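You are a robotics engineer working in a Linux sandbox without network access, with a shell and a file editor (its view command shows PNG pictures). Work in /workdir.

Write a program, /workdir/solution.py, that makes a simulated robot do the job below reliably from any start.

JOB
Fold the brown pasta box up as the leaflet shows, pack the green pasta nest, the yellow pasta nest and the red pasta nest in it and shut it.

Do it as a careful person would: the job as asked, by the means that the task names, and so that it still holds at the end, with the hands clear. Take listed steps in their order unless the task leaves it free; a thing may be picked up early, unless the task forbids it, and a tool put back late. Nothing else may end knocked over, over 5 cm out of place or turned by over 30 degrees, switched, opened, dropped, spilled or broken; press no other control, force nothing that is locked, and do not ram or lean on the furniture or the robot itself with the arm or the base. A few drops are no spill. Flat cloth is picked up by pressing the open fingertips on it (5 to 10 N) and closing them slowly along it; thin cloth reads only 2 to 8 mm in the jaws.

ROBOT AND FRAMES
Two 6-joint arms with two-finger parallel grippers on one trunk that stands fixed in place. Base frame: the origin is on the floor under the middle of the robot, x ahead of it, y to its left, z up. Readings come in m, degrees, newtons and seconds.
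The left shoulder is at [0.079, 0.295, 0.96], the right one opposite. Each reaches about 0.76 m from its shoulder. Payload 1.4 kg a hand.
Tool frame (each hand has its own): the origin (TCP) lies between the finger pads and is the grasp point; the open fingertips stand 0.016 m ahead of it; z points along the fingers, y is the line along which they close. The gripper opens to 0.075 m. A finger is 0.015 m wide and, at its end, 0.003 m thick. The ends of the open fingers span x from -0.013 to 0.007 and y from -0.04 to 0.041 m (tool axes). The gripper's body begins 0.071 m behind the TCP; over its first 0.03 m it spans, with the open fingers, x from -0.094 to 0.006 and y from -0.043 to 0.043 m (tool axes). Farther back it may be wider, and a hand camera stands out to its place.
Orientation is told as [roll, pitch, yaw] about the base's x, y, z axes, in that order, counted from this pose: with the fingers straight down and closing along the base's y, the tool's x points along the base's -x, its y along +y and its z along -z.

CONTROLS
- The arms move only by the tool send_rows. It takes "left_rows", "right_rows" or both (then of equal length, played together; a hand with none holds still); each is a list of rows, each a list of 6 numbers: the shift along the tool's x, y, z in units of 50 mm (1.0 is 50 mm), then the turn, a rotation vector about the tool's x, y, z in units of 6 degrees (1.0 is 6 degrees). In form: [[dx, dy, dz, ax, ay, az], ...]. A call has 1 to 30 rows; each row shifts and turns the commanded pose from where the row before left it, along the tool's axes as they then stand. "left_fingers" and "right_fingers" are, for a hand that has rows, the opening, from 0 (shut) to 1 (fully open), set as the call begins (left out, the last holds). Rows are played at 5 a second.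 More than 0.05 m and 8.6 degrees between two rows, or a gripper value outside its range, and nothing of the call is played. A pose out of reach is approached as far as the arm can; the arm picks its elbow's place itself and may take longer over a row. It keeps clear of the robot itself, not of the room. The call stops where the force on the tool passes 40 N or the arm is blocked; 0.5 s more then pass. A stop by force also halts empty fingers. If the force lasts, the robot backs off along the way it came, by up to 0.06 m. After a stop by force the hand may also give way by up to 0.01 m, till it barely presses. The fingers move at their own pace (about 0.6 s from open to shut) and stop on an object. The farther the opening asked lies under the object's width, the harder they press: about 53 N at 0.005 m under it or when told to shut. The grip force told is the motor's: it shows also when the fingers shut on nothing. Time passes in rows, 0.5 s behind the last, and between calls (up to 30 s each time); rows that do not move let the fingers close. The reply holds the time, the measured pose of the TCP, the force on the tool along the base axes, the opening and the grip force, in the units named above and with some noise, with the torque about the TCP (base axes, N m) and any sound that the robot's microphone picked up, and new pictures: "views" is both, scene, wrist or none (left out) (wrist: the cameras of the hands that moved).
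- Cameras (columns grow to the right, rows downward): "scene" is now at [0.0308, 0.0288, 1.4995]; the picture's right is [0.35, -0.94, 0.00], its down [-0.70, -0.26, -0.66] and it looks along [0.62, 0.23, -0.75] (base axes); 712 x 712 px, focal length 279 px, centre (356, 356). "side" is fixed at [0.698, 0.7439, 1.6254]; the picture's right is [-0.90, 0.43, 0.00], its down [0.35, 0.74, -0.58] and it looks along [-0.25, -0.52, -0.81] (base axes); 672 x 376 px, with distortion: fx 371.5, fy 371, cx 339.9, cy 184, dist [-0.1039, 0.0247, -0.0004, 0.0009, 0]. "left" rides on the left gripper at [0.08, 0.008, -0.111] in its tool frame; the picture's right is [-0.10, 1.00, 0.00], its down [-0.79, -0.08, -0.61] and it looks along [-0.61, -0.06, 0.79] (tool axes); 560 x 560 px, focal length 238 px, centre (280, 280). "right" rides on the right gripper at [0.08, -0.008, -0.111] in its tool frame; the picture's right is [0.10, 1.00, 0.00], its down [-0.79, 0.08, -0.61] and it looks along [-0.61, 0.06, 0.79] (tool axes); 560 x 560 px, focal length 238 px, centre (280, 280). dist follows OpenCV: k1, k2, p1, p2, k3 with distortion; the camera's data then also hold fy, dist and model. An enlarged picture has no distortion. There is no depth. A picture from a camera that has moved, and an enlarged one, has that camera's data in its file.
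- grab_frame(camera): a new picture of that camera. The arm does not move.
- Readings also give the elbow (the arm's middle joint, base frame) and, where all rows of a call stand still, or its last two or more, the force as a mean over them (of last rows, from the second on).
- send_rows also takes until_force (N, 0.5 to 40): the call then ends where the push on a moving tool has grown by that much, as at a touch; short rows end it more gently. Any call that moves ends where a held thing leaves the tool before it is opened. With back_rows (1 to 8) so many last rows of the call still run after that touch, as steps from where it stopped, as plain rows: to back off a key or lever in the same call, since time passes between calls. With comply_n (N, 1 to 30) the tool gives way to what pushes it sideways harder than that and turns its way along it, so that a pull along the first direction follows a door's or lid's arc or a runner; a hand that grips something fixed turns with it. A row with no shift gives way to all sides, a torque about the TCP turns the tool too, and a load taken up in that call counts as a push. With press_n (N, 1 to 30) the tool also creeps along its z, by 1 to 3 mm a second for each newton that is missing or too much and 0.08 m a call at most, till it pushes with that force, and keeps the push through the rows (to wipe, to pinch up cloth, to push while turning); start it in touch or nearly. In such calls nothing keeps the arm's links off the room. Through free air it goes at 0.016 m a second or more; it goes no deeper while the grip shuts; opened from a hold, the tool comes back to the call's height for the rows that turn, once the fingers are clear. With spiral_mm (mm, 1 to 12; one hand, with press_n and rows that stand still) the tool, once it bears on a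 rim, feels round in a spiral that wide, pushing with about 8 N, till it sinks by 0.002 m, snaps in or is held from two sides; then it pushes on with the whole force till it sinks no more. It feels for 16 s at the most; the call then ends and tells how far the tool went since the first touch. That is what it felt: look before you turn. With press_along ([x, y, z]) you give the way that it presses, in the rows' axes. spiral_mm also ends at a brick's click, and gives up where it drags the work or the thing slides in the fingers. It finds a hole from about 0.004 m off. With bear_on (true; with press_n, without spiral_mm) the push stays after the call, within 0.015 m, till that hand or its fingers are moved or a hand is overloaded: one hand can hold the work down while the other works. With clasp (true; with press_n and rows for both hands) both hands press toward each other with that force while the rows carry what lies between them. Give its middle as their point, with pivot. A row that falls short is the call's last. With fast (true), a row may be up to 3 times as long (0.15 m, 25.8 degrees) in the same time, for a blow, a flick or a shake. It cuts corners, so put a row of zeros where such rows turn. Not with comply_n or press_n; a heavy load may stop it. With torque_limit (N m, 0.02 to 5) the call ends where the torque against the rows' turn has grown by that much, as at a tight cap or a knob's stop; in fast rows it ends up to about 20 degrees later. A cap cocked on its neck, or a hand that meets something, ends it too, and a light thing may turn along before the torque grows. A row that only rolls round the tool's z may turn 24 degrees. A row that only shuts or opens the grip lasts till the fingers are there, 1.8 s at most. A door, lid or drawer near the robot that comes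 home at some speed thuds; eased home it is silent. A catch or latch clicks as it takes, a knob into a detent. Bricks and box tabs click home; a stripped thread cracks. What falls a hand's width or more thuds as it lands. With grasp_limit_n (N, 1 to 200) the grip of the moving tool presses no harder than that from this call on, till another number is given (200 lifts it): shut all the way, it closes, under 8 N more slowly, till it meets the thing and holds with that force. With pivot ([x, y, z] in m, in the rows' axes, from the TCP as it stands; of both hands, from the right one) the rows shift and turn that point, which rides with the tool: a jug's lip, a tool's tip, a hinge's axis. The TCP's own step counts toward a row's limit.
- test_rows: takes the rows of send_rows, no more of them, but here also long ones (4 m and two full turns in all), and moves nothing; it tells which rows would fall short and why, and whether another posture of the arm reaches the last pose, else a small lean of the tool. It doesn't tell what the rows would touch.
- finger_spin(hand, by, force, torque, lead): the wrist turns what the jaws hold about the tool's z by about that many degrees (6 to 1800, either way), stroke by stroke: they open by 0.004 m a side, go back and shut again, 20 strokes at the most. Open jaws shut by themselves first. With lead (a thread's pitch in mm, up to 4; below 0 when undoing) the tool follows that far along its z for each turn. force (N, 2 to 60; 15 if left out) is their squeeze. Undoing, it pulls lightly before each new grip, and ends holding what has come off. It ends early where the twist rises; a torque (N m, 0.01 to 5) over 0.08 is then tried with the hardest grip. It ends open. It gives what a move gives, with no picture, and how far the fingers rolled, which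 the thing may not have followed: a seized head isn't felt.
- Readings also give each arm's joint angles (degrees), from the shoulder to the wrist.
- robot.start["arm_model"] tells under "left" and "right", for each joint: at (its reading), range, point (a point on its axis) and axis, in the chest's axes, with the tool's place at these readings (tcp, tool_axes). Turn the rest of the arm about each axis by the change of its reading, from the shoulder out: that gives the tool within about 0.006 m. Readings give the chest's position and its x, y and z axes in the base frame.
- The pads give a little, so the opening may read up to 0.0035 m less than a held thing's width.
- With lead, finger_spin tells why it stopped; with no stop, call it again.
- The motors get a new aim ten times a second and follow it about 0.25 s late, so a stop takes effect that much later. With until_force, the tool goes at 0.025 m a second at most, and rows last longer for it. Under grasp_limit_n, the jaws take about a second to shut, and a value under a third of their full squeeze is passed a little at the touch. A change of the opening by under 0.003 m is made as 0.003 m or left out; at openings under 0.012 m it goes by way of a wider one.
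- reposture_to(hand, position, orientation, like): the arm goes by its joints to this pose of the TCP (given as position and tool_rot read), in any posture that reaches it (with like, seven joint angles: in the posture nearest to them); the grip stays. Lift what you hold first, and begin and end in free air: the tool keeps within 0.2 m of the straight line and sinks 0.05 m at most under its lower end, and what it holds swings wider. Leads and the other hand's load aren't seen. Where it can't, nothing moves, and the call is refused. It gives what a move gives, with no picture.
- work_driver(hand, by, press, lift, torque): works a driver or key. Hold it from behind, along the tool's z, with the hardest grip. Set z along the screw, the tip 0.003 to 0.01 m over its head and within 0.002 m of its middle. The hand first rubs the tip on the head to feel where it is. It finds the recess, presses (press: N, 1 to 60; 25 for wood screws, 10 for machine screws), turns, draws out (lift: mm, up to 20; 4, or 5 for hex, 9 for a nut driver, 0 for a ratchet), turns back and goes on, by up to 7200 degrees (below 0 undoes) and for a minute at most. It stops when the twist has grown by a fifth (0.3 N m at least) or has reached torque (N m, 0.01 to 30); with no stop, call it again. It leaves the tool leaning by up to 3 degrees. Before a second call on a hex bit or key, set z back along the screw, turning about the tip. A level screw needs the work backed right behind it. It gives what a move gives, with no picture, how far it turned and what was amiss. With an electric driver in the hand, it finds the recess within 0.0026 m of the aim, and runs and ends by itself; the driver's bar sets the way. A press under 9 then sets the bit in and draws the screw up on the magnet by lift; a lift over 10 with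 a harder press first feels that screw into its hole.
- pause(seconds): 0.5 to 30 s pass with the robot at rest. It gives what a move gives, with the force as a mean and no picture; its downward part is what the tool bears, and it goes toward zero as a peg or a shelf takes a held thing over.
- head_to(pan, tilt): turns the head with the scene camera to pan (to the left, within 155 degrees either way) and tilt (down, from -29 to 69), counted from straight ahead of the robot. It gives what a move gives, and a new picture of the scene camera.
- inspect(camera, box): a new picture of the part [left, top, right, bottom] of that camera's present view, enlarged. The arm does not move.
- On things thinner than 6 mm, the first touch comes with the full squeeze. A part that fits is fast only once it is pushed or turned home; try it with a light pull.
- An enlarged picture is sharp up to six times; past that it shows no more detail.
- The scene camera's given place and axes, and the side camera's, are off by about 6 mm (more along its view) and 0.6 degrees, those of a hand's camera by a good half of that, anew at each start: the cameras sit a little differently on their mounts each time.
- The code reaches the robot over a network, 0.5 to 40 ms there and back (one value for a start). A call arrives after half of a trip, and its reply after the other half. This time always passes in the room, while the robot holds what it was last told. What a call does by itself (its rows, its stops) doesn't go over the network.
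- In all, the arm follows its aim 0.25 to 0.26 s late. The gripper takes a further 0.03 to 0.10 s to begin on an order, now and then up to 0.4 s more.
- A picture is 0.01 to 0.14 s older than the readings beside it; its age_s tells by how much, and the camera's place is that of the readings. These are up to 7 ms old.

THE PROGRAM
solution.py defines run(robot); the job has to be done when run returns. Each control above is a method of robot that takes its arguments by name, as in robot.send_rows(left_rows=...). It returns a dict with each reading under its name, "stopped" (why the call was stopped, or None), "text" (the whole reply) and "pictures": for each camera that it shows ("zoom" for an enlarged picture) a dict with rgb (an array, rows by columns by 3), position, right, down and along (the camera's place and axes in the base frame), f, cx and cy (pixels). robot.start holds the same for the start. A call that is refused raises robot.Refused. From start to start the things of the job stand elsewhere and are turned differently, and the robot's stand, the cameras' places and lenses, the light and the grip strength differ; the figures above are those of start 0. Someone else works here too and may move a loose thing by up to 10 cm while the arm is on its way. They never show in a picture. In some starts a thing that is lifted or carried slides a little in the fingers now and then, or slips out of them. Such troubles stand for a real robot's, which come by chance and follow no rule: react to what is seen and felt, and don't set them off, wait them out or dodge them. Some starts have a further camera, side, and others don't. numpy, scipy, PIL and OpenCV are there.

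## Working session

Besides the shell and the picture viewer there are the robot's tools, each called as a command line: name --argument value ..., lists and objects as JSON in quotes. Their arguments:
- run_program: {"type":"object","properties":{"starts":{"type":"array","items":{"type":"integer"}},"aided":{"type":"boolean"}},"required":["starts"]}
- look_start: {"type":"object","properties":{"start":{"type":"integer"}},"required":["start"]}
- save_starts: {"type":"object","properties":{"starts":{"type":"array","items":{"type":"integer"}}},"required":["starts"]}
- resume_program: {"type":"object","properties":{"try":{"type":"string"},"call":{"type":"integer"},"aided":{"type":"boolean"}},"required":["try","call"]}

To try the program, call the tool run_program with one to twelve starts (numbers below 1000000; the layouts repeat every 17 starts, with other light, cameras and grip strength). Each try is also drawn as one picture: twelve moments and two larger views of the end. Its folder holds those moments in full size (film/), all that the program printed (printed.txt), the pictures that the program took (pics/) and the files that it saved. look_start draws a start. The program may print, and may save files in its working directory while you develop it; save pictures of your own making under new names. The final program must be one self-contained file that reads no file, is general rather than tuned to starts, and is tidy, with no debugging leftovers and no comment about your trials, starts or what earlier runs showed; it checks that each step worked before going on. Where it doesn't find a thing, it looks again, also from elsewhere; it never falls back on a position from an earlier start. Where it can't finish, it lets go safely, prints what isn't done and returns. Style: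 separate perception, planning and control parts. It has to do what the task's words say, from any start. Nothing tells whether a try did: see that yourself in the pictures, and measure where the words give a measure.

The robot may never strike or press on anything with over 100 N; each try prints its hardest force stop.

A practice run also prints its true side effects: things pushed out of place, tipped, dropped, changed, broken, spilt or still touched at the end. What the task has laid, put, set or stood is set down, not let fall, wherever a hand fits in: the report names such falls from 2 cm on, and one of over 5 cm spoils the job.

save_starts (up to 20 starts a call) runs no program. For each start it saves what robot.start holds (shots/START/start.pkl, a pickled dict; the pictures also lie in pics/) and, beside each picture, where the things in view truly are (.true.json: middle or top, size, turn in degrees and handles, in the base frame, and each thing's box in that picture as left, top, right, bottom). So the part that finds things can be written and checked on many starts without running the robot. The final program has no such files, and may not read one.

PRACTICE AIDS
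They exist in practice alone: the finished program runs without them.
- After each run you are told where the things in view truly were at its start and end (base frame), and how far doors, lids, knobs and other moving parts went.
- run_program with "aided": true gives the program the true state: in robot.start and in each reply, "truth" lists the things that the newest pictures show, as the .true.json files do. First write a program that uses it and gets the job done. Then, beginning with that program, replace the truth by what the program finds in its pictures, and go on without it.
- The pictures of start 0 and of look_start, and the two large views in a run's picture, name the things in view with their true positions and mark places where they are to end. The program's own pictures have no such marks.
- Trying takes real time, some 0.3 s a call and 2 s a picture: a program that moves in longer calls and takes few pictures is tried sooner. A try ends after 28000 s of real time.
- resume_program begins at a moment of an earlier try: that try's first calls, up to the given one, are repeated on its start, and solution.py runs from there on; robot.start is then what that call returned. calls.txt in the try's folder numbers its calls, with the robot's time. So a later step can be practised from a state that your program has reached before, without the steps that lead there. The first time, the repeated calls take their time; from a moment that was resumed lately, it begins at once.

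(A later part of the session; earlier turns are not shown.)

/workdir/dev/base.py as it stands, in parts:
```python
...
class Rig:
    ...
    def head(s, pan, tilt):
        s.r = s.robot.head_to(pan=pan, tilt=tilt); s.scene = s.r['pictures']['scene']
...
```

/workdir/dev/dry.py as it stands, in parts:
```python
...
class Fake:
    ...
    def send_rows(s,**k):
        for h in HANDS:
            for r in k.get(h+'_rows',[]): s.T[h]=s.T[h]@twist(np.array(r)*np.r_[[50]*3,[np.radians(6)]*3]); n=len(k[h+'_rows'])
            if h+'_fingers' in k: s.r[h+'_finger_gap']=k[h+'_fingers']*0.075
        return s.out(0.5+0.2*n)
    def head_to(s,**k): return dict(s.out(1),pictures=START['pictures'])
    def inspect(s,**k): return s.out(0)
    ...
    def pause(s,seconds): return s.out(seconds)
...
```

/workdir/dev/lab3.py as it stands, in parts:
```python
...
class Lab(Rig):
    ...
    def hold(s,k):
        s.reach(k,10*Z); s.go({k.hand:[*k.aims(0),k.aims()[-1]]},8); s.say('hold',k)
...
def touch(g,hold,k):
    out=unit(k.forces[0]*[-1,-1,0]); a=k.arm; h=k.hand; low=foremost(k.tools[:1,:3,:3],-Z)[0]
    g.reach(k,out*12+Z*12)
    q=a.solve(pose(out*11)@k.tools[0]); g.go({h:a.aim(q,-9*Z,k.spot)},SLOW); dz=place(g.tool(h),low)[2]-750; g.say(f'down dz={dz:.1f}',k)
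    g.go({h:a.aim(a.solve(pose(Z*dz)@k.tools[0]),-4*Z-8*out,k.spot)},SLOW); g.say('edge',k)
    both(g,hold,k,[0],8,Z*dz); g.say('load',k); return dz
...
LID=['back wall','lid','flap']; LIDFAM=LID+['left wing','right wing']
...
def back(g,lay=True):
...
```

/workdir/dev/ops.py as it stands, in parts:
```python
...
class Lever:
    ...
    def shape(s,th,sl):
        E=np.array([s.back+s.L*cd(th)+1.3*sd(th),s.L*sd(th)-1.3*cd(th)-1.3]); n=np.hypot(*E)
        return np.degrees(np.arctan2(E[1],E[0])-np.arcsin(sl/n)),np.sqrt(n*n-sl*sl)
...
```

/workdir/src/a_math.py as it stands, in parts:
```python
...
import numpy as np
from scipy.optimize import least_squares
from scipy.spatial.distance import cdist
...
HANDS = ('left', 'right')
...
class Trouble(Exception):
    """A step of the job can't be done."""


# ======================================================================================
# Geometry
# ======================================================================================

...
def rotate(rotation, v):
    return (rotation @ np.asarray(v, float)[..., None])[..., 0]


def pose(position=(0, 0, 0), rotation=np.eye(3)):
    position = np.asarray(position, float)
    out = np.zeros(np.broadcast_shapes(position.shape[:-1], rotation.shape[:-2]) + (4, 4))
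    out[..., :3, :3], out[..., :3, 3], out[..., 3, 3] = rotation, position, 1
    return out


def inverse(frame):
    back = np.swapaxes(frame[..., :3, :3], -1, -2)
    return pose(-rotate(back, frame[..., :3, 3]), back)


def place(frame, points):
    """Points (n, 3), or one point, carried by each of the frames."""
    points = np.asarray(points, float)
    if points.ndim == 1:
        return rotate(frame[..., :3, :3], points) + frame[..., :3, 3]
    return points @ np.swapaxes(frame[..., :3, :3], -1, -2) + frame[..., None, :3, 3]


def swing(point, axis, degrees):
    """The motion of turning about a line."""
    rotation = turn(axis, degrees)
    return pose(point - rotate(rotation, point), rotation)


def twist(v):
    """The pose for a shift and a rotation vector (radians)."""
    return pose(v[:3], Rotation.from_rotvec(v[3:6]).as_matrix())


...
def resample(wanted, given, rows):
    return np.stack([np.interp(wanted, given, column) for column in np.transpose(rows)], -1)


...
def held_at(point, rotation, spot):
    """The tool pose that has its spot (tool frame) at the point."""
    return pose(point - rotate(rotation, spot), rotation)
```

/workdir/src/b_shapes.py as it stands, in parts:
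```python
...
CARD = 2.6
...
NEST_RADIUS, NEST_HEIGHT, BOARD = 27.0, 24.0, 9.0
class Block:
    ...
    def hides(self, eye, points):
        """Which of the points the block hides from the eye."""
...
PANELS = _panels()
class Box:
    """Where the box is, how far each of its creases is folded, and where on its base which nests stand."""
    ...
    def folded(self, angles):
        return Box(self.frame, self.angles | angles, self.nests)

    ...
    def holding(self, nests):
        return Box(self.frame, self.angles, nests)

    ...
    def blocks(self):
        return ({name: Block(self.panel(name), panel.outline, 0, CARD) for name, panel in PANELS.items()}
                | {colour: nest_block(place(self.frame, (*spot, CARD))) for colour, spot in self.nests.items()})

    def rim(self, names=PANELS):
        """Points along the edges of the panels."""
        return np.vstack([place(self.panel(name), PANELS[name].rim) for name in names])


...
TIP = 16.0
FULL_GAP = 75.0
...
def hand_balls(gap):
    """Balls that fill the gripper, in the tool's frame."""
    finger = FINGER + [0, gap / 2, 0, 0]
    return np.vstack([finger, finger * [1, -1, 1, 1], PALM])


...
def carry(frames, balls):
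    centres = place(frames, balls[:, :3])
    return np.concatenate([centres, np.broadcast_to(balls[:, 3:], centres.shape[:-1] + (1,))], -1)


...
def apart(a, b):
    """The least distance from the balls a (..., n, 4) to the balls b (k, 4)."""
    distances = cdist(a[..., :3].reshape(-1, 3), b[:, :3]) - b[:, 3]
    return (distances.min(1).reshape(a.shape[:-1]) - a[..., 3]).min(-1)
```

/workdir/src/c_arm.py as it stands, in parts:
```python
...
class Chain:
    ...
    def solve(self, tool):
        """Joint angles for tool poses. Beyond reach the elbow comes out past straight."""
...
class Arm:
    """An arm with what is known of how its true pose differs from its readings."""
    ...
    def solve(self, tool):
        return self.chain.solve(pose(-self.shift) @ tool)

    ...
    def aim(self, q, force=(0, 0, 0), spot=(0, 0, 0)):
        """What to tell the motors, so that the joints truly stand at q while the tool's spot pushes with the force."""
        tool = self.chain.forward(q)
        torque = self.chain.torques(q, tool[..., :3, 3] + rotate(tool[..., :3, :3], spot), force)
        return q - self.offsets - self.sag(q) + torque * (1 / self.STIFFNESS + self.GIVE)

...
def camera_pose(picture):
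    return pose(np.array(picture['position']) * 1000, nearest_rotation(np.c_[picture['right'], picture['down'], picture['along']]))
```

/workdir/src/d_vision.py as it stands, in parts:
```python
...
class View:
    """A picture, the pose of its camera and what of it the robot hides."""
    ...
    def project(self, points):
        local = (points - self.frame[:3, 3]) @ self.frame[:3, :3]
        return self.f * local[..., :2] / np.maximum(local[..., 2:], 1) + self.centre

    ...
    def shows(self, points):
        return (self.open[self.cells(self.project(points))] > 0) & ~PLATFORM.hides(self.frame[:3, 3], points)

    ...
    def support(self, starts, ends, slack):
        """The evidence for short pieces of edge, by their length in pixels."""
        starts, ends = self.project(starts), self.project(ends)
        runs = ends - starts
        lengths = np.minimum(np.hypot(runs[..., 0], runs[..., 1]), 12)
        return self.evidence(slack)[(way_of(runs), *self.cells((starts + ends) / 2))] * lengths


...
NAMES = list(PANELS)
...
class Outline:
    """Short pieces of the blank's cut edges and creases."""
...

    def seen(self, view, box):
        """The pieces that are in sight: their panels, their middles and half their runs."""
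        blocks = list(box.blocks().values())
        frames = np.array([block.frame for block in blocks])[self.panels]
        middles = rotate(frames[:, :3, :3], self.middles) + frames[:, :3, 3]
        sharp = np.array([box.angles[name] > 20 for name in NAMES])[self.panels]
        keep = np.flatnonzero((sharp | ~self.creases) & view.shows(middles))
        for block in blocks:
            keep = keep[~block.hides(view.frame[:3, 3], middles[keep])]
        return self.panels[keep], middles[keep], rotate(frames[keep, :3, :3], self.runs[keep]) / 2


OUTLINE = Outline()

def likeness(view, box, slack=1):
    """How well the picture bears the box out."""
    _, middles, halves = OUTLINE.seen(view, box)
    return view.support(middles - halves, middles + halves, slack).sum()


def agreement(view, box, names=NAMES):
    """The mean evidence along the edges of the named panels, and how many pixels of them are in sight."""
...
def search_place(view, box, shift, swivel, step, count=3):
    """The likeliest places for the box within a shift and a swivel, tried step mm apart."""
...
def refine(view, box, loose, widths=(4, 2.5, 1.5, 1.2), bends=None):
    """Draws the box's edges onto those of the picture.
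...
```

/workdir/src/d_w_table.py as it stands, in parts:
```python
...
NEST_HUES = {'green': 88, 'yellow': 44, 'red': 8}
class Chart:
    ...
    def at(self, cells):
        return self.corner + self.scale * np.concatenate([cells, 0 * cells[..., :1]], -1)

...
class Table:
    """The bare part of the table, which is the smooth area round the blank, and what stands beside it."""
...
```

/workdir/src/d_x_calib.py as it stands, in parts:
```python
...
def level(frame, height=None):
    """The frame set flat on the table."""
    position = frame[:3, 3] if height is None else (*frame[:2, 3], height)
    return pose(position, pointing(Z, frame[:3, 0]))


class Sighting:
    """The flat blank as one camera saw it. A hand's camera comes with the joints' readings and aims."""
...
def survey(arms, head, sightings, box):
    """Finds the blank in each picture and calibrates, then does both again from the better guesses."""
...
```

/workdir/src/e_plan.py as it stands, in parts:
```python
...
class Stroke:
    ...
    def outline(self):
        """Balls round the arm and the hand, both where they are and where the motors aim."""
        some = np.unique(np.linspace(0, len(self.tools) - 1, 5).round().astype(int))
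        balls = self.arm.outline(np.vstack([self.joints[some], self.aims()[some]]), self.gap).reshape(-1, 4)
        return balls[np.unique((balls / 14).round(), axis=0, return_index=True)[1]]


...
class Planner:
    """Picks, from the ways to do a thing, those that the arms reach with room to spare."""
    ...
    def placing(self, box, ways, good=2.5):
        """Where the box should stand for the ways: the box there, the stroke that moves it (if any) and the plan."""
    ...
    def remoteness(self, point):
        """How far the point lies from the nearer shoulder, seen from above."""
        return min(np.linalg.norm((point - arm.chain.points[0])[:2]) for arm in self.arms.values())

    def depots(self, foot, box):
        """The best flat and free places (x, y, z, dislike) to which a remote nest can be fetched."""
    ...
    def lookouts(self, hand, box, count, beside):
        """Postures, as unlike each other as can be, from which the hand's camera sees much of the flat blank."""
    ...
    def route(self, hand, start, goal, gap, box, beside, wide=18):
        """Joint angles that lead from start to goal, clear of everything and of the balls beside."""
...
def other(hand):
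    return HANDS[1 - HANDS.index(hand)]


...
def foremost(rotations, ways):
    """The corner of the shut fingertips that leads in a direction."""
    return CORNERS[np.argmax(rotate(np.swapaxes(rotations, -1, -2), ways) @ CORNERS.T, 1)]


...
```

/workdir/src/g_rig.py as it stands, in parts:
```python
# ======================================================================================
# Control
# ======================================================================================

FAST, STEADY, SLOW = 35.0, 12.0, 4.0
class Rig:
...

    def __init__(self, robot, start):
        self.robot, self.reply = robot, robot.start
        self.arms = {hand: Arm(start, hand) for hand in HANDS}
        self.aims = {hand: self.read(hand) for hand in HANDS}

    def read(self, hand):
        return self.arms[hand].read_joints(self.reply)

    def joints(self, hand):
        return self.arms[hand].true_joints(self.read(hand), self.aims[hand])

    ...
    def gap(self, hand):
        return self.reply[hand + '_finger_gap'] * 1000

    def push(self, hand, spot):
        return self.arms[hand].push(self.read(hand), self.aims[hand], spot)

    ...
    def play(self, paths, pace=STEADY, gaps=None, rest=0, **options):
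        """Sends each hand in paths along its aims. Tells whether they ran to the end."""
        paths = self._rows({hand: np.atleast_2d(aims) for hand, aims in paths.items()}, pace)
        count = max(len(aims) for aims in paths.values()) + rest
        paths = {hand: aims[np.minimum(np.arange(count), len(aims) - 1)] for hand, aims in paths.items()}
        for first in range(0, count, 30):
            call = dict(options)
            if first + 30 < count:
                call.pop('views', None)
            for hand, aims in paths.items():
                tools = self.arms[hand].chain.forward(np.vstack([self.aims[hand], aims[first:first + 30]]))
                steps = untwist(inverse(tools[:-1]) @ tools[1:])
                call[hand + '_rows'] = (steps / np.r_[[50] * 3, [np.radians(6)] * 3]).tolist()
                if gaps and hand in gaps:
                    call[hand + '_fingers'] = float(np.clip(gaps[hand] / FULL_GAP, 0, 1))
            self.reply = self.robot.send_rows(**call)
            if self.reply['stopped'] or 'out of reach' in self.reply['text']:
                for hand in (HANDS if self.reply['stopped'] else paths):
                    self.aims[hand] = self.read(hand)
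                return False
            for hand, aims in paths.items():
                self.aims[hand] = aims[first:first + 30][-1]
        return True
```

```bash
cd /workdir
python - <<'E'
s=open('src/d_vision.py').read()
old=s[s.index("    def seen(self, view, box):"):s.index("OUTLINE = Outline()")]
new='''    def placed(self, box):
        """The middles of all pieces, and half their runs."""
        frames = np.array([box.panel(name) for name in NAMES])[self.panels]
        return rotate(frames[:, :3, :3], self.middles) + frames[:, :3, 3], rotate(frames[:, :3, :3], self.runs) / 2

    def seen(self, view, box):
        """The pieces that are in sight: their panels, their middles and half their runs."""
        middles, halves = self.placed(box)
        sharp = np.array([box.angles[name] > 20 for name in NAMES])[self.panels]
        keep = np.flatnonzero((sharp | ~self.creases) & view.shows(middles))
        for block in box.blocks().values():
            keep = keep[~block.hides(view.frame[:3, 3], middles[keep])]
        return self.panels[keep], middles[keep], halves[keep]


'''
s=s.replace(old,new)
s+='''

def search_angles(view, box, names, count=4):
    """The likeliest shapes for the box as a crease is folded, or a crease and the next one."""
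    flat, angles = box.folded(dict.fromkeys(names, 0)), np.arange(0, 121, 2.0)
    mine = np.flatnonzero(OUTLINE.carried[OUTLINE.panels, NAMES.index(names[0])])
    mine = np.random.default_rng(0).permutation(mine)[:200]
    middles, halves = (part[mine] for part in OUTLINE.placed(flat))
    ends = np.stack([middles - halves, middles + halves])
    for name in reversed(names):
        frame, panel = flat.panel(name), PANELS[name]
        moves = swing(place(frame, panel.crease), rotate(frame[:3, :3], panel.axis), angles)
        moved = place(moves, ends.reshape(-1, 3)).reshape(-1, *ends.shape)
        ends = np.where(OUTLINE.carried[OUTLINE.panels[mine], NAMES.index(name), None], moved, ends)
    scores = view.support(ends[..., 0, :, :], ends[..., 1, :, :], 2 * len(names)).sum(-1)
    peaks = np.argwhere(scores == maximum_filter(scores, 7))
    return [box.folded(dict(zip(names, angles[peak]))) for peak in sorted(peaks, key=lambda peak: -scores[tuple(peak)])[:count]]


ON_TABLE = (8, 8, 0.5, 0.2, 0.2, 3)
PINNED = (0.3, 0.3, 0.3, 0.1, 0.1, 0.1)


def follow(view, box, worked, shift=24, swivel=8):
    """Finds a box that is about as expected, but for the worked creases, which are given in chains of one or two."""
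    def fitted(guesses, loose, bends, doubt=0.0):
        fits = [refine(view, guess, loose, (3, 2, 1.3), bends)[0] for guess in guesses]
        return max(fits, key=lambda fit: likeness(view, fit) - doubt * sum(abs(fit.angles[name] - box.angles[name]) for name in bends))

    box = fitted([box] + search_place(view, box, shift, swivel, max(3, shift / 14), 2), ON_TABLE, {})
    for names in worked:
        box = fitted([box] + search_angles(view, box, names), PINNED, dict.fromkeys(names, 4), 1.0)
    height = box.frame[2, 3]
    box = fitted([box], ON_TABLE, {name: 2.5 for name in NAMES if box.angles[name] != 0})
    return box.at(level(box.frame, height))
'''
open('src/d_vision.py','w').write(s)
s=open('src/a_math.py').read()
s=s.replace("from scipy.optimize","from scipy.ndimage import maximum_filter\nfrom scipy.optimize")
s=s.replace('''    """A step of the job can't be done."""
''','''    """A step of the job can't be done."""


class Mishap(Exception):
    """A move went wrong, and may be tried again after a new look."""
''')
open('src/a_math.py','w').write(s)
s=open('src/g_rig.py').read()
s=s.replace('''    def __init__(self, robot, start):
        self.robot, self.reply = robot, robot.start
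        self.arms = {hand: Arm(start, hand) for hand in HANDS}
''','''    def __init__(self, robot):
        self.robot, self.reply = robot, robot.start
        self.arms = {hand: Arm(robot.start, hand) for hand in HANDS}
        self.clicks = 0
''')
s=s.replace('''    def push(self, hand, spot):''','''    def outline(self, hand):
        return np.vstack([self.arms[hand].outline(q, self.gap(hand)) for q in (self.joints(hand), self.aims[hand])])

    def wait(self, seconds):
        self.reply = self.robot.pause(seconds=seconds)

    def push(self, hand, spot):''')
s=s.replace('''            self.reply = self.robot.send_rows(**call)
''','''            self.reply = self.robot.send_rows(**call)
            self.clicks += self.reply['text'].count('click')
''')
s=s.replace("""            if first + 30 < count:
                call.pop('views', None)
""","")
s=s.replace("# Control\n","# Control: the motors\n")
open('src/g_rig.py','w').write(s)
E
cat > src/d_y_eyes.py <<'E'


# ======================================================================================
# Perception: where to look
# ======================================================================================

HEAD_POSES = [(3, 56), (40, 56), (-35, 56), (3, 35)]


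class Eyes:
    """Takes the pictures, with the cameras' true poses as far as they are known."""

    def __init__(self, rig):
        self.rig, self.error, self.picture = rig, np.zeros(6), None

    def _from_head(self, picture):
        return View(picture, camera_pose(picture) @ twist(self.error), np.vstack([self.rig.outline(hand) for hand in HANDS]))

    def turn(self, pan, tilt):
        self.rig.reply = self.rig.robot.head_to(pan=pan, tilt=tilt)
        self.picture = self.rig.reply['pictures']['scene']

    def whole(self):
        """What the head saw when it was last turned."""
        return self._from_head(self.picture)

    def zoom(self, points, margin):
        """A new picture from the head, enlarged to the points and a margin round them."""
        pixels = self.whole().project(np.vstack([points + margin * way for way in (X, Y, -X, -Y)]))
        size = np.array(self.picture['rgb'].shape[1::-1])
        half = np.clip(np.ptp(pixels, axis=0).max() / 2, size.min() / 12, size.min() / 2)
        middle = np.clip((pixels.min(0) + pixels.max(0)) / 2, half, size - half)
        part = np.r_[middle - half, middle + half].round().astype(int).tolist()
        return self._from_head(self.rig.robot.inspect(camera='scene', box=part)['pictures']['zoom'])

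    def from_hand(self, hand):
        rig = self.rig
        picture = rig.robot.grab_frame(camera=hand)['pictures'][hand]
        fingers = carry(rig.tool(hand), hand_balls(rig.gap(hand))[:-6])
        return View(picture, rig.arms[hand].eye(rig.read(hand), rig.aims[hand]), fingers)

    def sight_blank(self, box):
        """A close look at the flat blank, which lies about where the box does."""
        sighting = Sighting(self.zoom(box.rim(), 45))
        guesses = [box] + search_place(sighting.view, box, 24, 6, 3, 2)
        return sighting, sighting.fit(guesses, (20, 20, 12, 1.2, 1.2, 5), [(9, 6, 4, 2.5, 1.5, 1.2), (4, 2.5, 1.5, 1.2)])

    def find_blank(self):
        """Looks for the flat blank on a table in front of the robot, and leaves the head turned toward it."""
        for height, (pan, tilt) in itertools.product((750, 700, 800), HEAD_POSES):
            self.turn(pan, tilt)
            view = self.whole()
            guesses = search_place(view, Box(pose(rotate(turn(Z, pan), (420, 50, height)))), 280, 180, 14)
            box = max((refine(view, guess, (20, 20, 6, 0.6, 0.6, 5))[0] for guess in guesses), key=lambda fit: likeness(view, fit))
            sighting, box = self.sight_blank(box)
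            if sighting.quality > 0.2:
                return sighting, box.at(level(box.frame))
        raise Trouble('the blank is not to be seen')

    def find_box(self, box, worked):
        """The box, looked for where it is expected and then ever farther round, and how well the picture agrees."""
        for shift, swivel in ((24, 8), (130, 35), (260, 180)):
            found = follow(view := self.zoom(box.rim(), shift), box, worked, shift, swivel)
            if shift > 24:
                found = follow(view := self.zoom(found.rim(), 24), found, worked)
            if (quality := agreement(view, found)[0]) > 0.2:
                return found.at(level(found.frame, box.frame[2, 3])), quality
        raise Trouble('the box is not to be seen')

    def find_nests(self, table, box, hints):
        """The feet of the nests by colour, looked for round the hints and then all over the table."""
        tiles = [np.array([ahead, aside, table.height]) for ahead in (350, 650) for aside in (-50, 250, -350)]
        found = {}
        for centre, reach in hints + [(tile, 200) for tile in tiles]:
            view = self.zoom(centre[None], reach)
            found = nests_in(view, table, box, centre, reach) | found
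            if len(found) == len(NEST_HUES):
                break
        return found
E
cat >> src/d_w_table.py <<'E'


def in_box(box, point):
    return bool(np.all(np.abs(place(inverse(box.frame), point)[:2]) < (85, 70)))


def nests_in(view, table, box, centre, reach):
    """The feet of the nests that a picture shows within reach of the centre, by colour."""
    eye, found = view.frame[:3, 3], {}
    for colour, top in find_nests(view, np.r_[centre[:2], table.height + BOARD / 2 + NEST_HEIGHT], reach).items():
        floor = table.height + CARD if in_box(box, top) else table.floor(top)
        found[colour] = eye + (top - eye) * (floor + NEST_HEIGHT - eye[2]) / (top[2] - eye[2]) - NEST_HEIGHT * Z
    return found
E
cat > src/h_hands.py <<'E'


# ======================================================================================
# Control: the strokes
# ======================================================================================

class Hands(Rig):
    """Makes the planned strokes, and the free moves between them, round the box as it is thought to be."""

    def __init__(self, robot):
        super().__init__(robot)
        self.planner = self.box = None
        self.sink = -1.0

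    # Free moves

    def go(self, paths, pace=STEADY, gaps=None, **options):
        if not self.play(paths, pace, gaps, **options):
            raise Mishap(self.reply['stopped'] or 'a pose is out of reach')

    def jaws(self, hand, gap, force=200, rest=2):
        self.play({hand: self.aims[hand]}, gaps={hand: gap}, rest=rest, grasp_limit_n=force)

    def shift(self, hand, by, pace=STEADY):
        """Takes the load off the hand and moves it straight on."""
        arm, q = self.arms[hand], self.joints(hand)
        self.go({hand: arm.aim(np.array([q, arm.solve(pose(by) @ arm.tool(q))]))}, pace)

    def way(self, hand, goal, gap, beside):
        way = self.planner.route(hand, self.joints(hand), goal, max(gap, self.gap(hand)), self.box, beside)
        if way is None:
            raise Mishap(f'the {hand} hand finds no way')
        return way

    def travel(self, hand, goal, gap):
        way = self.way(hand, goal, gap, self.outline(other(hand)))
        self.go({hand: self.arms[hand].aim(way[1:])}, FAST, {hand: gap}, grasp_limit_n=200)

    def approach(self, stroke, by, gap=None):
        self.travel(stroke.hand, stroke.arm.solve(pose(by) @ stroke.tools[0]), gap or stroke.gap)

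    def park(self):
        """Takes both arms out of the head's view, at the same time if they keep well apart."""
        away = [hand for hand in HANDS if np.abs(self.joints(hand) - Arm.REST).max() > 0.05]
        away.sort(key=lambda hand: -self.tool(hand)[2, 3])
        ways, shares = {}, np.linspace(0, 1, 25)
        for hand in away:
            beside = self.arms[other(hand)].outline(Arm.REST, FULL_GAP) if ways else self.outline(other(hand))
            ways[hand] = self.way(hand, Arm.REST, 0, beside)
        swept = [self.arms[hand].outline(resample(shares, np.linspace(0, 1, len(way)), way), FULL_GAP) for hand, way in ways.items()]
        together = len(swept) == 2 and min(map(apart, *swept)) > 15
        for hands in [away] if together else [[hand] for hand in away]:
            self.go({hand: self.arms[hand].aim(ways[hand][1:]) for hand in hands}, FAST)

    def withdraw(self):
        """Lets go of the card and lifts both hands off it, whatever they were at."""
        for hand in HANDS:
            arm, tool = self.arms[hand], self.tool(hand)
            if place(tool, TIP * Z)[2] < self.planner.table.height + 150:
                if 1.5 < self.gap(hand) < 60:
                    self.jaws(hand, self.gap(hand) + 12)
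                self.play({hand: arm.aim(np.array([arm.solve(pose(by) @ tool) for by in (4 * Z, 25 * Z - 30 * tool[:3, 2])]))})

    # Strokes of one hand while the other holds the box

    def perform(self, plan, check):
        """Makes the strokes of a plan. The check is called just before the first touch."""
        first, *works = plan
        getattr(self, '_' + first.manner)(first, *works, check=check)

    def _hold(self, hold, *works, check):
        box, self.sink = self.box, -1.0
        self.approach(hold, 10 * Z)
        check()
        self.go({hold.hand: np.vstack([hold.aims(0), hold.aims()[-1]])}, 8)
        for work in works:
            self.box = work.boxes[0]
            getattr(self, '_' + work.manner)(work, hold)
            self.box, box = self.box.folded(work.after), box.folded(work.after)
        self.go({hold.hand: np.vstack([hold.aims(0)[-1], hold.aims(0, 12 * Z)[::-1]])})
        self.box = box

    def along(self, work, hold, steps, pace, load=1.0, shift=(0, 0, 0)):
        """Plays steps of a stroke, while the holding hand leans against its push."""
        steps = list(steps)
        against = 0.7 * load * work.forces[steps] * [1, 1, 0]
        self.go({work.hand: work.aims(load, shift + self.sink * Z)[steps],
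                 hold.hand: hold.arm.aim(hold.joints[[-1] * len(steps)], hold.forces[-1] - against, hold.spot)}, pace)

    def _nudge(self, work, hold):
        """Sets the fingertips on the table, against the panel's edge, and lifts that by friction till it no longer slips."""
        hand, arm, out, last = work.hand, work.arm, work.entry, len(work.tools) - 1
        lowest = foremost(work.tools[:1, :3, :3], -Z)[0]
        for _ in range(5):
            self.approach(work, 12 * out + 12 * Z)
            self.go({hand: arm.aim(arm.solve(pose(11 * out) @ work.tools[0]), -9 * Z, work.spot)}, SLOW)
            self.sink = np.clip(place(self.tool(hand), lowest)[2] - self.box.frame[2, 3], -7, 5)
            self.go({hand: arm.aim(arm.solve(pose(self.sink * Z) @ work.tools[0]), -4 * Z - 8 * out, work.spot)}, SLOW)
            self.along(work, hold, [0], 8)
            start = place(self.tool(hand), work.spot)
            self.along(work, hold, range(1, last + 1), 6)
            slip = (work.points[-1] - work.points[0] - place(self.tool(hand), work.spot) + start) @ out
            self.along(work, hold, [last], STEADY, 0, 12 * out)
            if slip < 15:
                return
        raise Mishap('the fingers slip off the edge')

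    def _push(self, work, hold, dwell=0):
        count = len(work.tools)
        self.approach(work, 12 * work.entry + (self.sink + 3) * Z)
        self.along(work, hold, [0], 6, 0, 6 * work.entry)
        self.along(work, hold, range(count), 9 if dwell else 7)
        if dwell:
            self.wait(dwell)
        steps = np.arange(count - 2, count // 3 - 1, -1)
        self.along(work, hold, steps, 14, 0, np.linspace(12, 0, count)[:, None] * work.entry)

    def _set(self, work, hold):
        self._push(work, hold, 4)

    def _lay(self, work, hold):
        self.approach(work, 12 * Z)
        self.go({work.hand: work.aims()})
        self.wait(4)
        self.go({work.hand: work.aims(0, 8 * Z)[:1:-1]})

    def _roll(self, work, hold):
        """Rolls the inner wall over the ears, easing off now and then so that they slip in, and squeezes it home."""
        hand, arm, frame = work.hand, work.arm, self.box.frame
        self.approach(work, 10 * work.entry + 5 * Z)
        self.along(work, hold, range(6), 6)
        for _ in range(3):
            for steps in ([4], [5], [4], [5], [6, 7]):
                self.along(work, hold, steps, 6)
            if place(self.tool(hand), work.spot)[2] < frame[2, 3] + 33:
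                break
        else:
            self.along(work, hold, [5, 4, 3, 2, 1], STEADY, 0)
            raise Mishap('the inner wall sticks')
        self.jaws(hand, 28)
        tool = self.tool(hand)
        lowest = foremost(tool[None, :3, :3], -Z)[0] * [1, 0, 1]
        foot = place(frame, (place(inverse(frame) @ tool, lowest)[0], -64, CARD))
        self.go({hand: arm.aim(arm.solve(held_at(foot, tool[:3, :3], lowest)), -6 * Z, lowest)}, SLOW)
        self.jaws(hand, 0, 45, 8)
        self.jaws(hand, 30)
        self.shift(hand, 70 * Z)

    # Strokes of one hand alone

    def _click(self, stroke, check):
        self.approach(stroke, 10 * Z)
        check()
        for load in (0.3, 1, 1.25):
            self.go({stroke.hand: stroke.aims(load)}, SLOW, rest=2)
            if self.clicks >= 2:
                break
        self.shift(stroke.hand, 20 * Z)
        self.box = self.box.folded(stroke.after)

    def _slide(self, stroke, check):
        self.approach(stroke, 10 * Z)
        check()
        self.go({stroke.hand: np.vstack([stroke.aims(0)[0], stroke.aims()])}, 8)
        self.shift(stroke.hand, 14 * Z)
        self.box = stroke.boxes[-1]

    def _lug(self, stroke, check):
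        hand = stroke.hand
        self.approach(stroke, -35 * stroke.tools[0, :3, 2])
        check()
        self.go({hand: stroke.aims()[0]})
        self.jaws(hand, 0, 12, 5)
        self.go({hand: stroke.aims()})
        self.box = stroke.boxes[-1]
        self.jaws(hand, stroke.gap)
        self.shift(hand, -40 * stroke.tools[-1, :3, 2])

    def _carry(self, stroke, check):
        """The check tells by how much the nest stands off its place, as the hand's own camera sees it."""
        hand, arm = stroke.hand, stroke.arm
        self.approach(stroke, 40 * Z, FULL_GAP)
        shifts = np.outer(np.arange(len(stroke.tools)) < 2, check(hand))
        aims = stroke.aims(1, shifts)
        self.go({hand: aims[[1, 0]]}, 8)
        self.jaws(hand, 0, 6, 8)
        for steps in ([1], [2, 3, 4, 5]):
            if self.holds_nest(hand):
                self.go({hand: aims[steps]}, 16)
        held = self.holds_nest(hand)
        if held:
            self.go({hand: np.vstack([stroke.aims(1, 8 * Z)[-1], arm.aim(stroke.joints[-1], -1.5 * Z, stroke.spot)])}, 6)
        self.jaws(hand, stroke.gap if held else FULL_GAP, rest=3)
        self.go({hand: stroke.aims(1, 20 * Z)[-2]} if held else {hand: self.aims[hand]})

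    def holds_nest(self, hand):
        return abs(self.gap(hand) - 2 * NEST_RADIUS) < 12

    # A stroke of both hands

    def _shut(self, push, back, tuck, check):
        """One hand lays the lid over and holds it just ajar, while the other tucks the flap in. Then it presses the lid home."""
        self.approach(back, 12 * back.entry)
        check()
        self.go({back.hand: back.aims(0)[0]}, SLOW)
        self.approach(push, 10 * push.entry - 5 * Z)
        self.go({push.hand: push.aims()[:8], back.hand: back.aims()[[0] * 8]}, 10)
        self.box = tuck.boxes[0]
        self.approach(tuck, 12 * tuck.entry)
        for step, pushed in enumerate((7, 7, 7, 7, 7, 8, 9, 10)):
            self.go({tuck.hand: tuck.aims()[step], push.hand: push.aims()[pushed]}, 6)
        self.go({push.hand: push.aims()[11]}, SLOW)
        self.shift(tuck.hand, 30 * tuck.entry + 5 * Z)
        self.go({push.hand: push.aims()[12]}, SLOW)
        self.go({push.hand: push.arm.aim(push.joints[-1], -18 * Z, push.spot)}, SLOW, rest=15)
        self.shift(push.hand, 60 * Z + 30 * push.entry)
        self.box = self.box.folded(push.after)
E
cat > src/i_job.py <<'E'


# ======================================================================================
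# The job
# ======================================================================================

SIDES = ['left side', 'right side']
EARS = {'left front ear': (152, 76), 'right front ear': (152, 76), 'left back ear': (160, 88), 'right back ear': (160, 88)}
WINGS = ['left wing', 'right wing']


class Job:
    """Goes through the leaflet, and looks at the result of each step before the next."""

    def __init__(self, robot):
        self.hands = Hands(robot)
        self.eyes = Eyes(self.hands)
        self.table, self.quality, self.loose = None, 0.0, {}

    @property
    def box(self):
        return self.hands.box

    def angle(self, name):
        return self.box.angles[name]

    def steps(self):
        step = functools.partial
        return [('finding the blank', self.prepare),
                *((f'the {name}', step(self.fold, name, side_ways, 140, 72, 140)) for name in SIDES),
                *((f'the {name}', step(self.fold, name, ear_ways, *EARS[name], 172)) for name in EARS),
                ('the front wall', self.front_wall),
                ('the back wall', self.crease_back_wall),
                *((f'the {name}', step(self.fold, name, wing_ways, 157, 87, 170)) for name in WINGS),
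                ('the flap', self.flap),
                ('raising the lid', self.raise_lid),
                *((f'packing the {colour} nest', step(self.pack, colour)) for colour in NEST_HUES),
                ('shutting the lid', self.shut)]

    # Looking

    def prepare(self):
        """Finds the blank, the table and the nests, and how far the arms truly stand from their readings."""
        hands, eyes = self.hands, self.eyes
        hands.go({hand: Arm.REST for hand in HANDS}, FAST)
        for _ in range(3):
            head, hands.box = eyes.find_blank()
            self.chart_table()
            sightings = []
            for hand in HANDS:
                for q in hands.planner.lookouts(hand, self.box, 8, hands.outline(other(hand))):
                    hands.travel(hand, q, FULL_GAP)
                    sightings.append(Sighting(eyes.from_hand(hand), hands.arms[hand], hands.read(hand), hands.aims[hand]))
                hands.park()
            if agreement(eyes.zoom(self.box.rim(), 45), Box(head.view.frame @ head.relative))[0] > 0.6 * head.quality:
                hands.box, eyes.error = survey(hands.arms, head, sightings, self.box)
                self.quality = head.quality
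                self.chart_table()
                self.look_for_nests()
                return
        raise Trouble('the blank does not lie still')

    def chart_table(self):
        self.table = Table(self.eyes.whole(), self.box)
        self.hands.planner = Planner(self.hands.arms, self.table)

    def look(self, worked=()):
        self.hands.park()
        self.hands.box, self.quality = self.eyes.find_box(self.box, worked)

    def look_for_nests(self):
        hints = [(place(block.frame, (*block.outline.mean(0), 0)), np.ptp(block.outline, axis=0).max() / 2 + 50) for block in self.table.low[:1]]
        hints += [(self.box.frame[:3, 3], 130)] * (self.angle('inner wall') > 45)
        found = self.eyes.find_nests(self.table, self.box, hints)
        packed = {colour: place(inverse(self.box.frame), foot)[:2] for colour, foot in found.items() if in_box(self.box, foot)}
        self.hands.box = self.box.holding(packed)
        self.loose = {colour: foot for colour, foot in found.items() if colour not in packed}
        self.mind_nests()

    def mind_nests(self, but=None):
        self.hands.planner = Planner(self.hands.arms, self.table, [foot for colour, foot in self.loose.items() if colour != but])

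    def check_box(self):
        if agreement(self.eyes.zoom(self.box.rim(), 24), self.box)[0] < 0.5 * self.quality:
            raise Mishap('the box is not where it was')

    def check_nest(self, colour, hand):
        """How far the nest stands from where it was seen before."""
        foot = self.loose[colour]
        seen = nests_in(self.eyes.from_hand(hand), self.table, self.box, foot, 70).get(colour)
        if seen is None or np.linalg.norm(seen - foot) > 12:
            raise Mishap(f'the {colour} nest is not where it was')
        return seen - foot

    # Working

    def attempt(self, plan, worked=(), check=None):
        """Makes the strokes of a plan as far as they go, and looks at what has come of them."""
        try:
            self.hands.perform(plan, check or self.check_box)
            self.hands.park()
        except Mishap:
            self.hands.withdraw()
        self.look(worked)

    def arrange(self, ways):
        """A plan for the ways, after the box has been moved to where the arms can carry one out."""
        for _ in range(5):
            found = self.hands.planner.placing(self.box, ways)
            if found is None:
                break
            _, move, plan = found
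            if move is None:
                return plan
            self.attempt([move])
        raise Trouble('the arms cannot get at it')

    def work(self, ways, worked, **values):
        self.attempt(self.arrange(functools.partial(ways, **values)), worked)

    def until(self, done, ways, worked, **values):
        for _ in range(4):
            if not done():
                self.work(ways, worked, **values)
        if not done():
            raise Trouble('it does not stay folded')

    def fold(self, name, ways, top, least, limit):
        """Folds a panel to top, and farther up to the limit, till it keeps the least angle."""
        parent = PANELS[name].parent
        worked = [(parent, name)] if parent in SIDES else [tuple(LID[:2]), (name,)] if parent == 'lid' else [(name,)]
        for _ in range(5):
            if self.angle(name) >= least:
                return
            self.work(ways, worked, name=name, top=top)
            if self.angle(name) > 60:
                top = min(top + max(least + 3 - self.angle(name), 0) / KEPT, limit)
        if self.angle(name) < least - 4:
            raise Trouble('it does not stay folded')

    def front_wall(self):
        worked = [tuple(FRONT[:2]), tuple(FRONT[1:])]
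        for _ in range(4):
            for name in SIDES:
                if self.angle(name) < 76:
                    self.work(side_ways, [(name,)], name=name, top=104)
            self.until(lambda: self.angle('front wall') > 35, front_ways, worked)
            self.work(roll_ways, worked + [(name,) for name in SIDES])
            if sum(map(self.angle, FRONT)) > 250:
                return self.until(lambda: self.hands.clicks >= 2, click_ways, [])
        raise Trouble('the inner wall does not go down')

    def crease_back_wall(self):
        """Folds the back wall up and lays it back, so that the wings and the flap can be folded against the table."""
        for _ in range(4):
            self.until(lambda: self.angle('flap') > 12, flap_ways, [('flap',)], top=112)
            self.work(back_ways, [tuple(LID[:2]), ('flap',)], lay=True)
            return

    def flap(self):
        self.until(lambda: self.angle('flap') > 44, flap_ways, [tuple(LID[:2]), ('flap',)], top=112)

    def raise_lid(self):
        self.until(lambda: self.angle('back wall') > 34, back_ways, [tuple(LID[:2])], lay=False)

    def pack(self, colour):
        for _ in range(7):
            if colour in self.box.nests:
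                return
            if colour in self.loose:
                self.attempt(self.plan_carry(colour), check=functools.partial(self.check_nest, colour))
            self.look_for_nests()
        raise Trouble('the nest is not in the box')

    def plan_carry(self, colour):
        """A plan that packs the nest, or first brings it nearer."""
        self.mind_nests(but=colour)
        planner, foot = self.hands.planner, self.loose[colour]
        packing = functools.partial(packing_ways, foot=foot)
        plan = planner.plan(self.box, packing)
        if planner.remoteness(foot) < 600 or plan and plan[0].cost < 2.5:
            return self.arrange(packing)
        ends = planner.depots(foot, self.box)
        for short in (0, 5, 9):
            if plan := ends and planner.plan(self.box, functools.partial(fetching_ways, foot=foot, ends=ends, short=short)):
                return plan
        raise Trouble('the nest is out of reach')

    def shut(self):
        self.until(lambda: self.angle('back wall') + self.angle('lid') > 172, shutting_ways, [tuple(LID[:2]), ('flap',)])


def run(robot):
    job = Job(robot)
    steps = job.steps()
    for done, (_, step) in enumerate(steps):
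        try:
            step()
        except (Trouble, Mishap, robot.Refused) as trouble:
            print(f'Stopped, as {trouble}. Not done:', ', '.join(name for name, _ in steps[done:]))
            return
    print('The nests are packed and the box is shut.')
E
```

```text
(no output)
```

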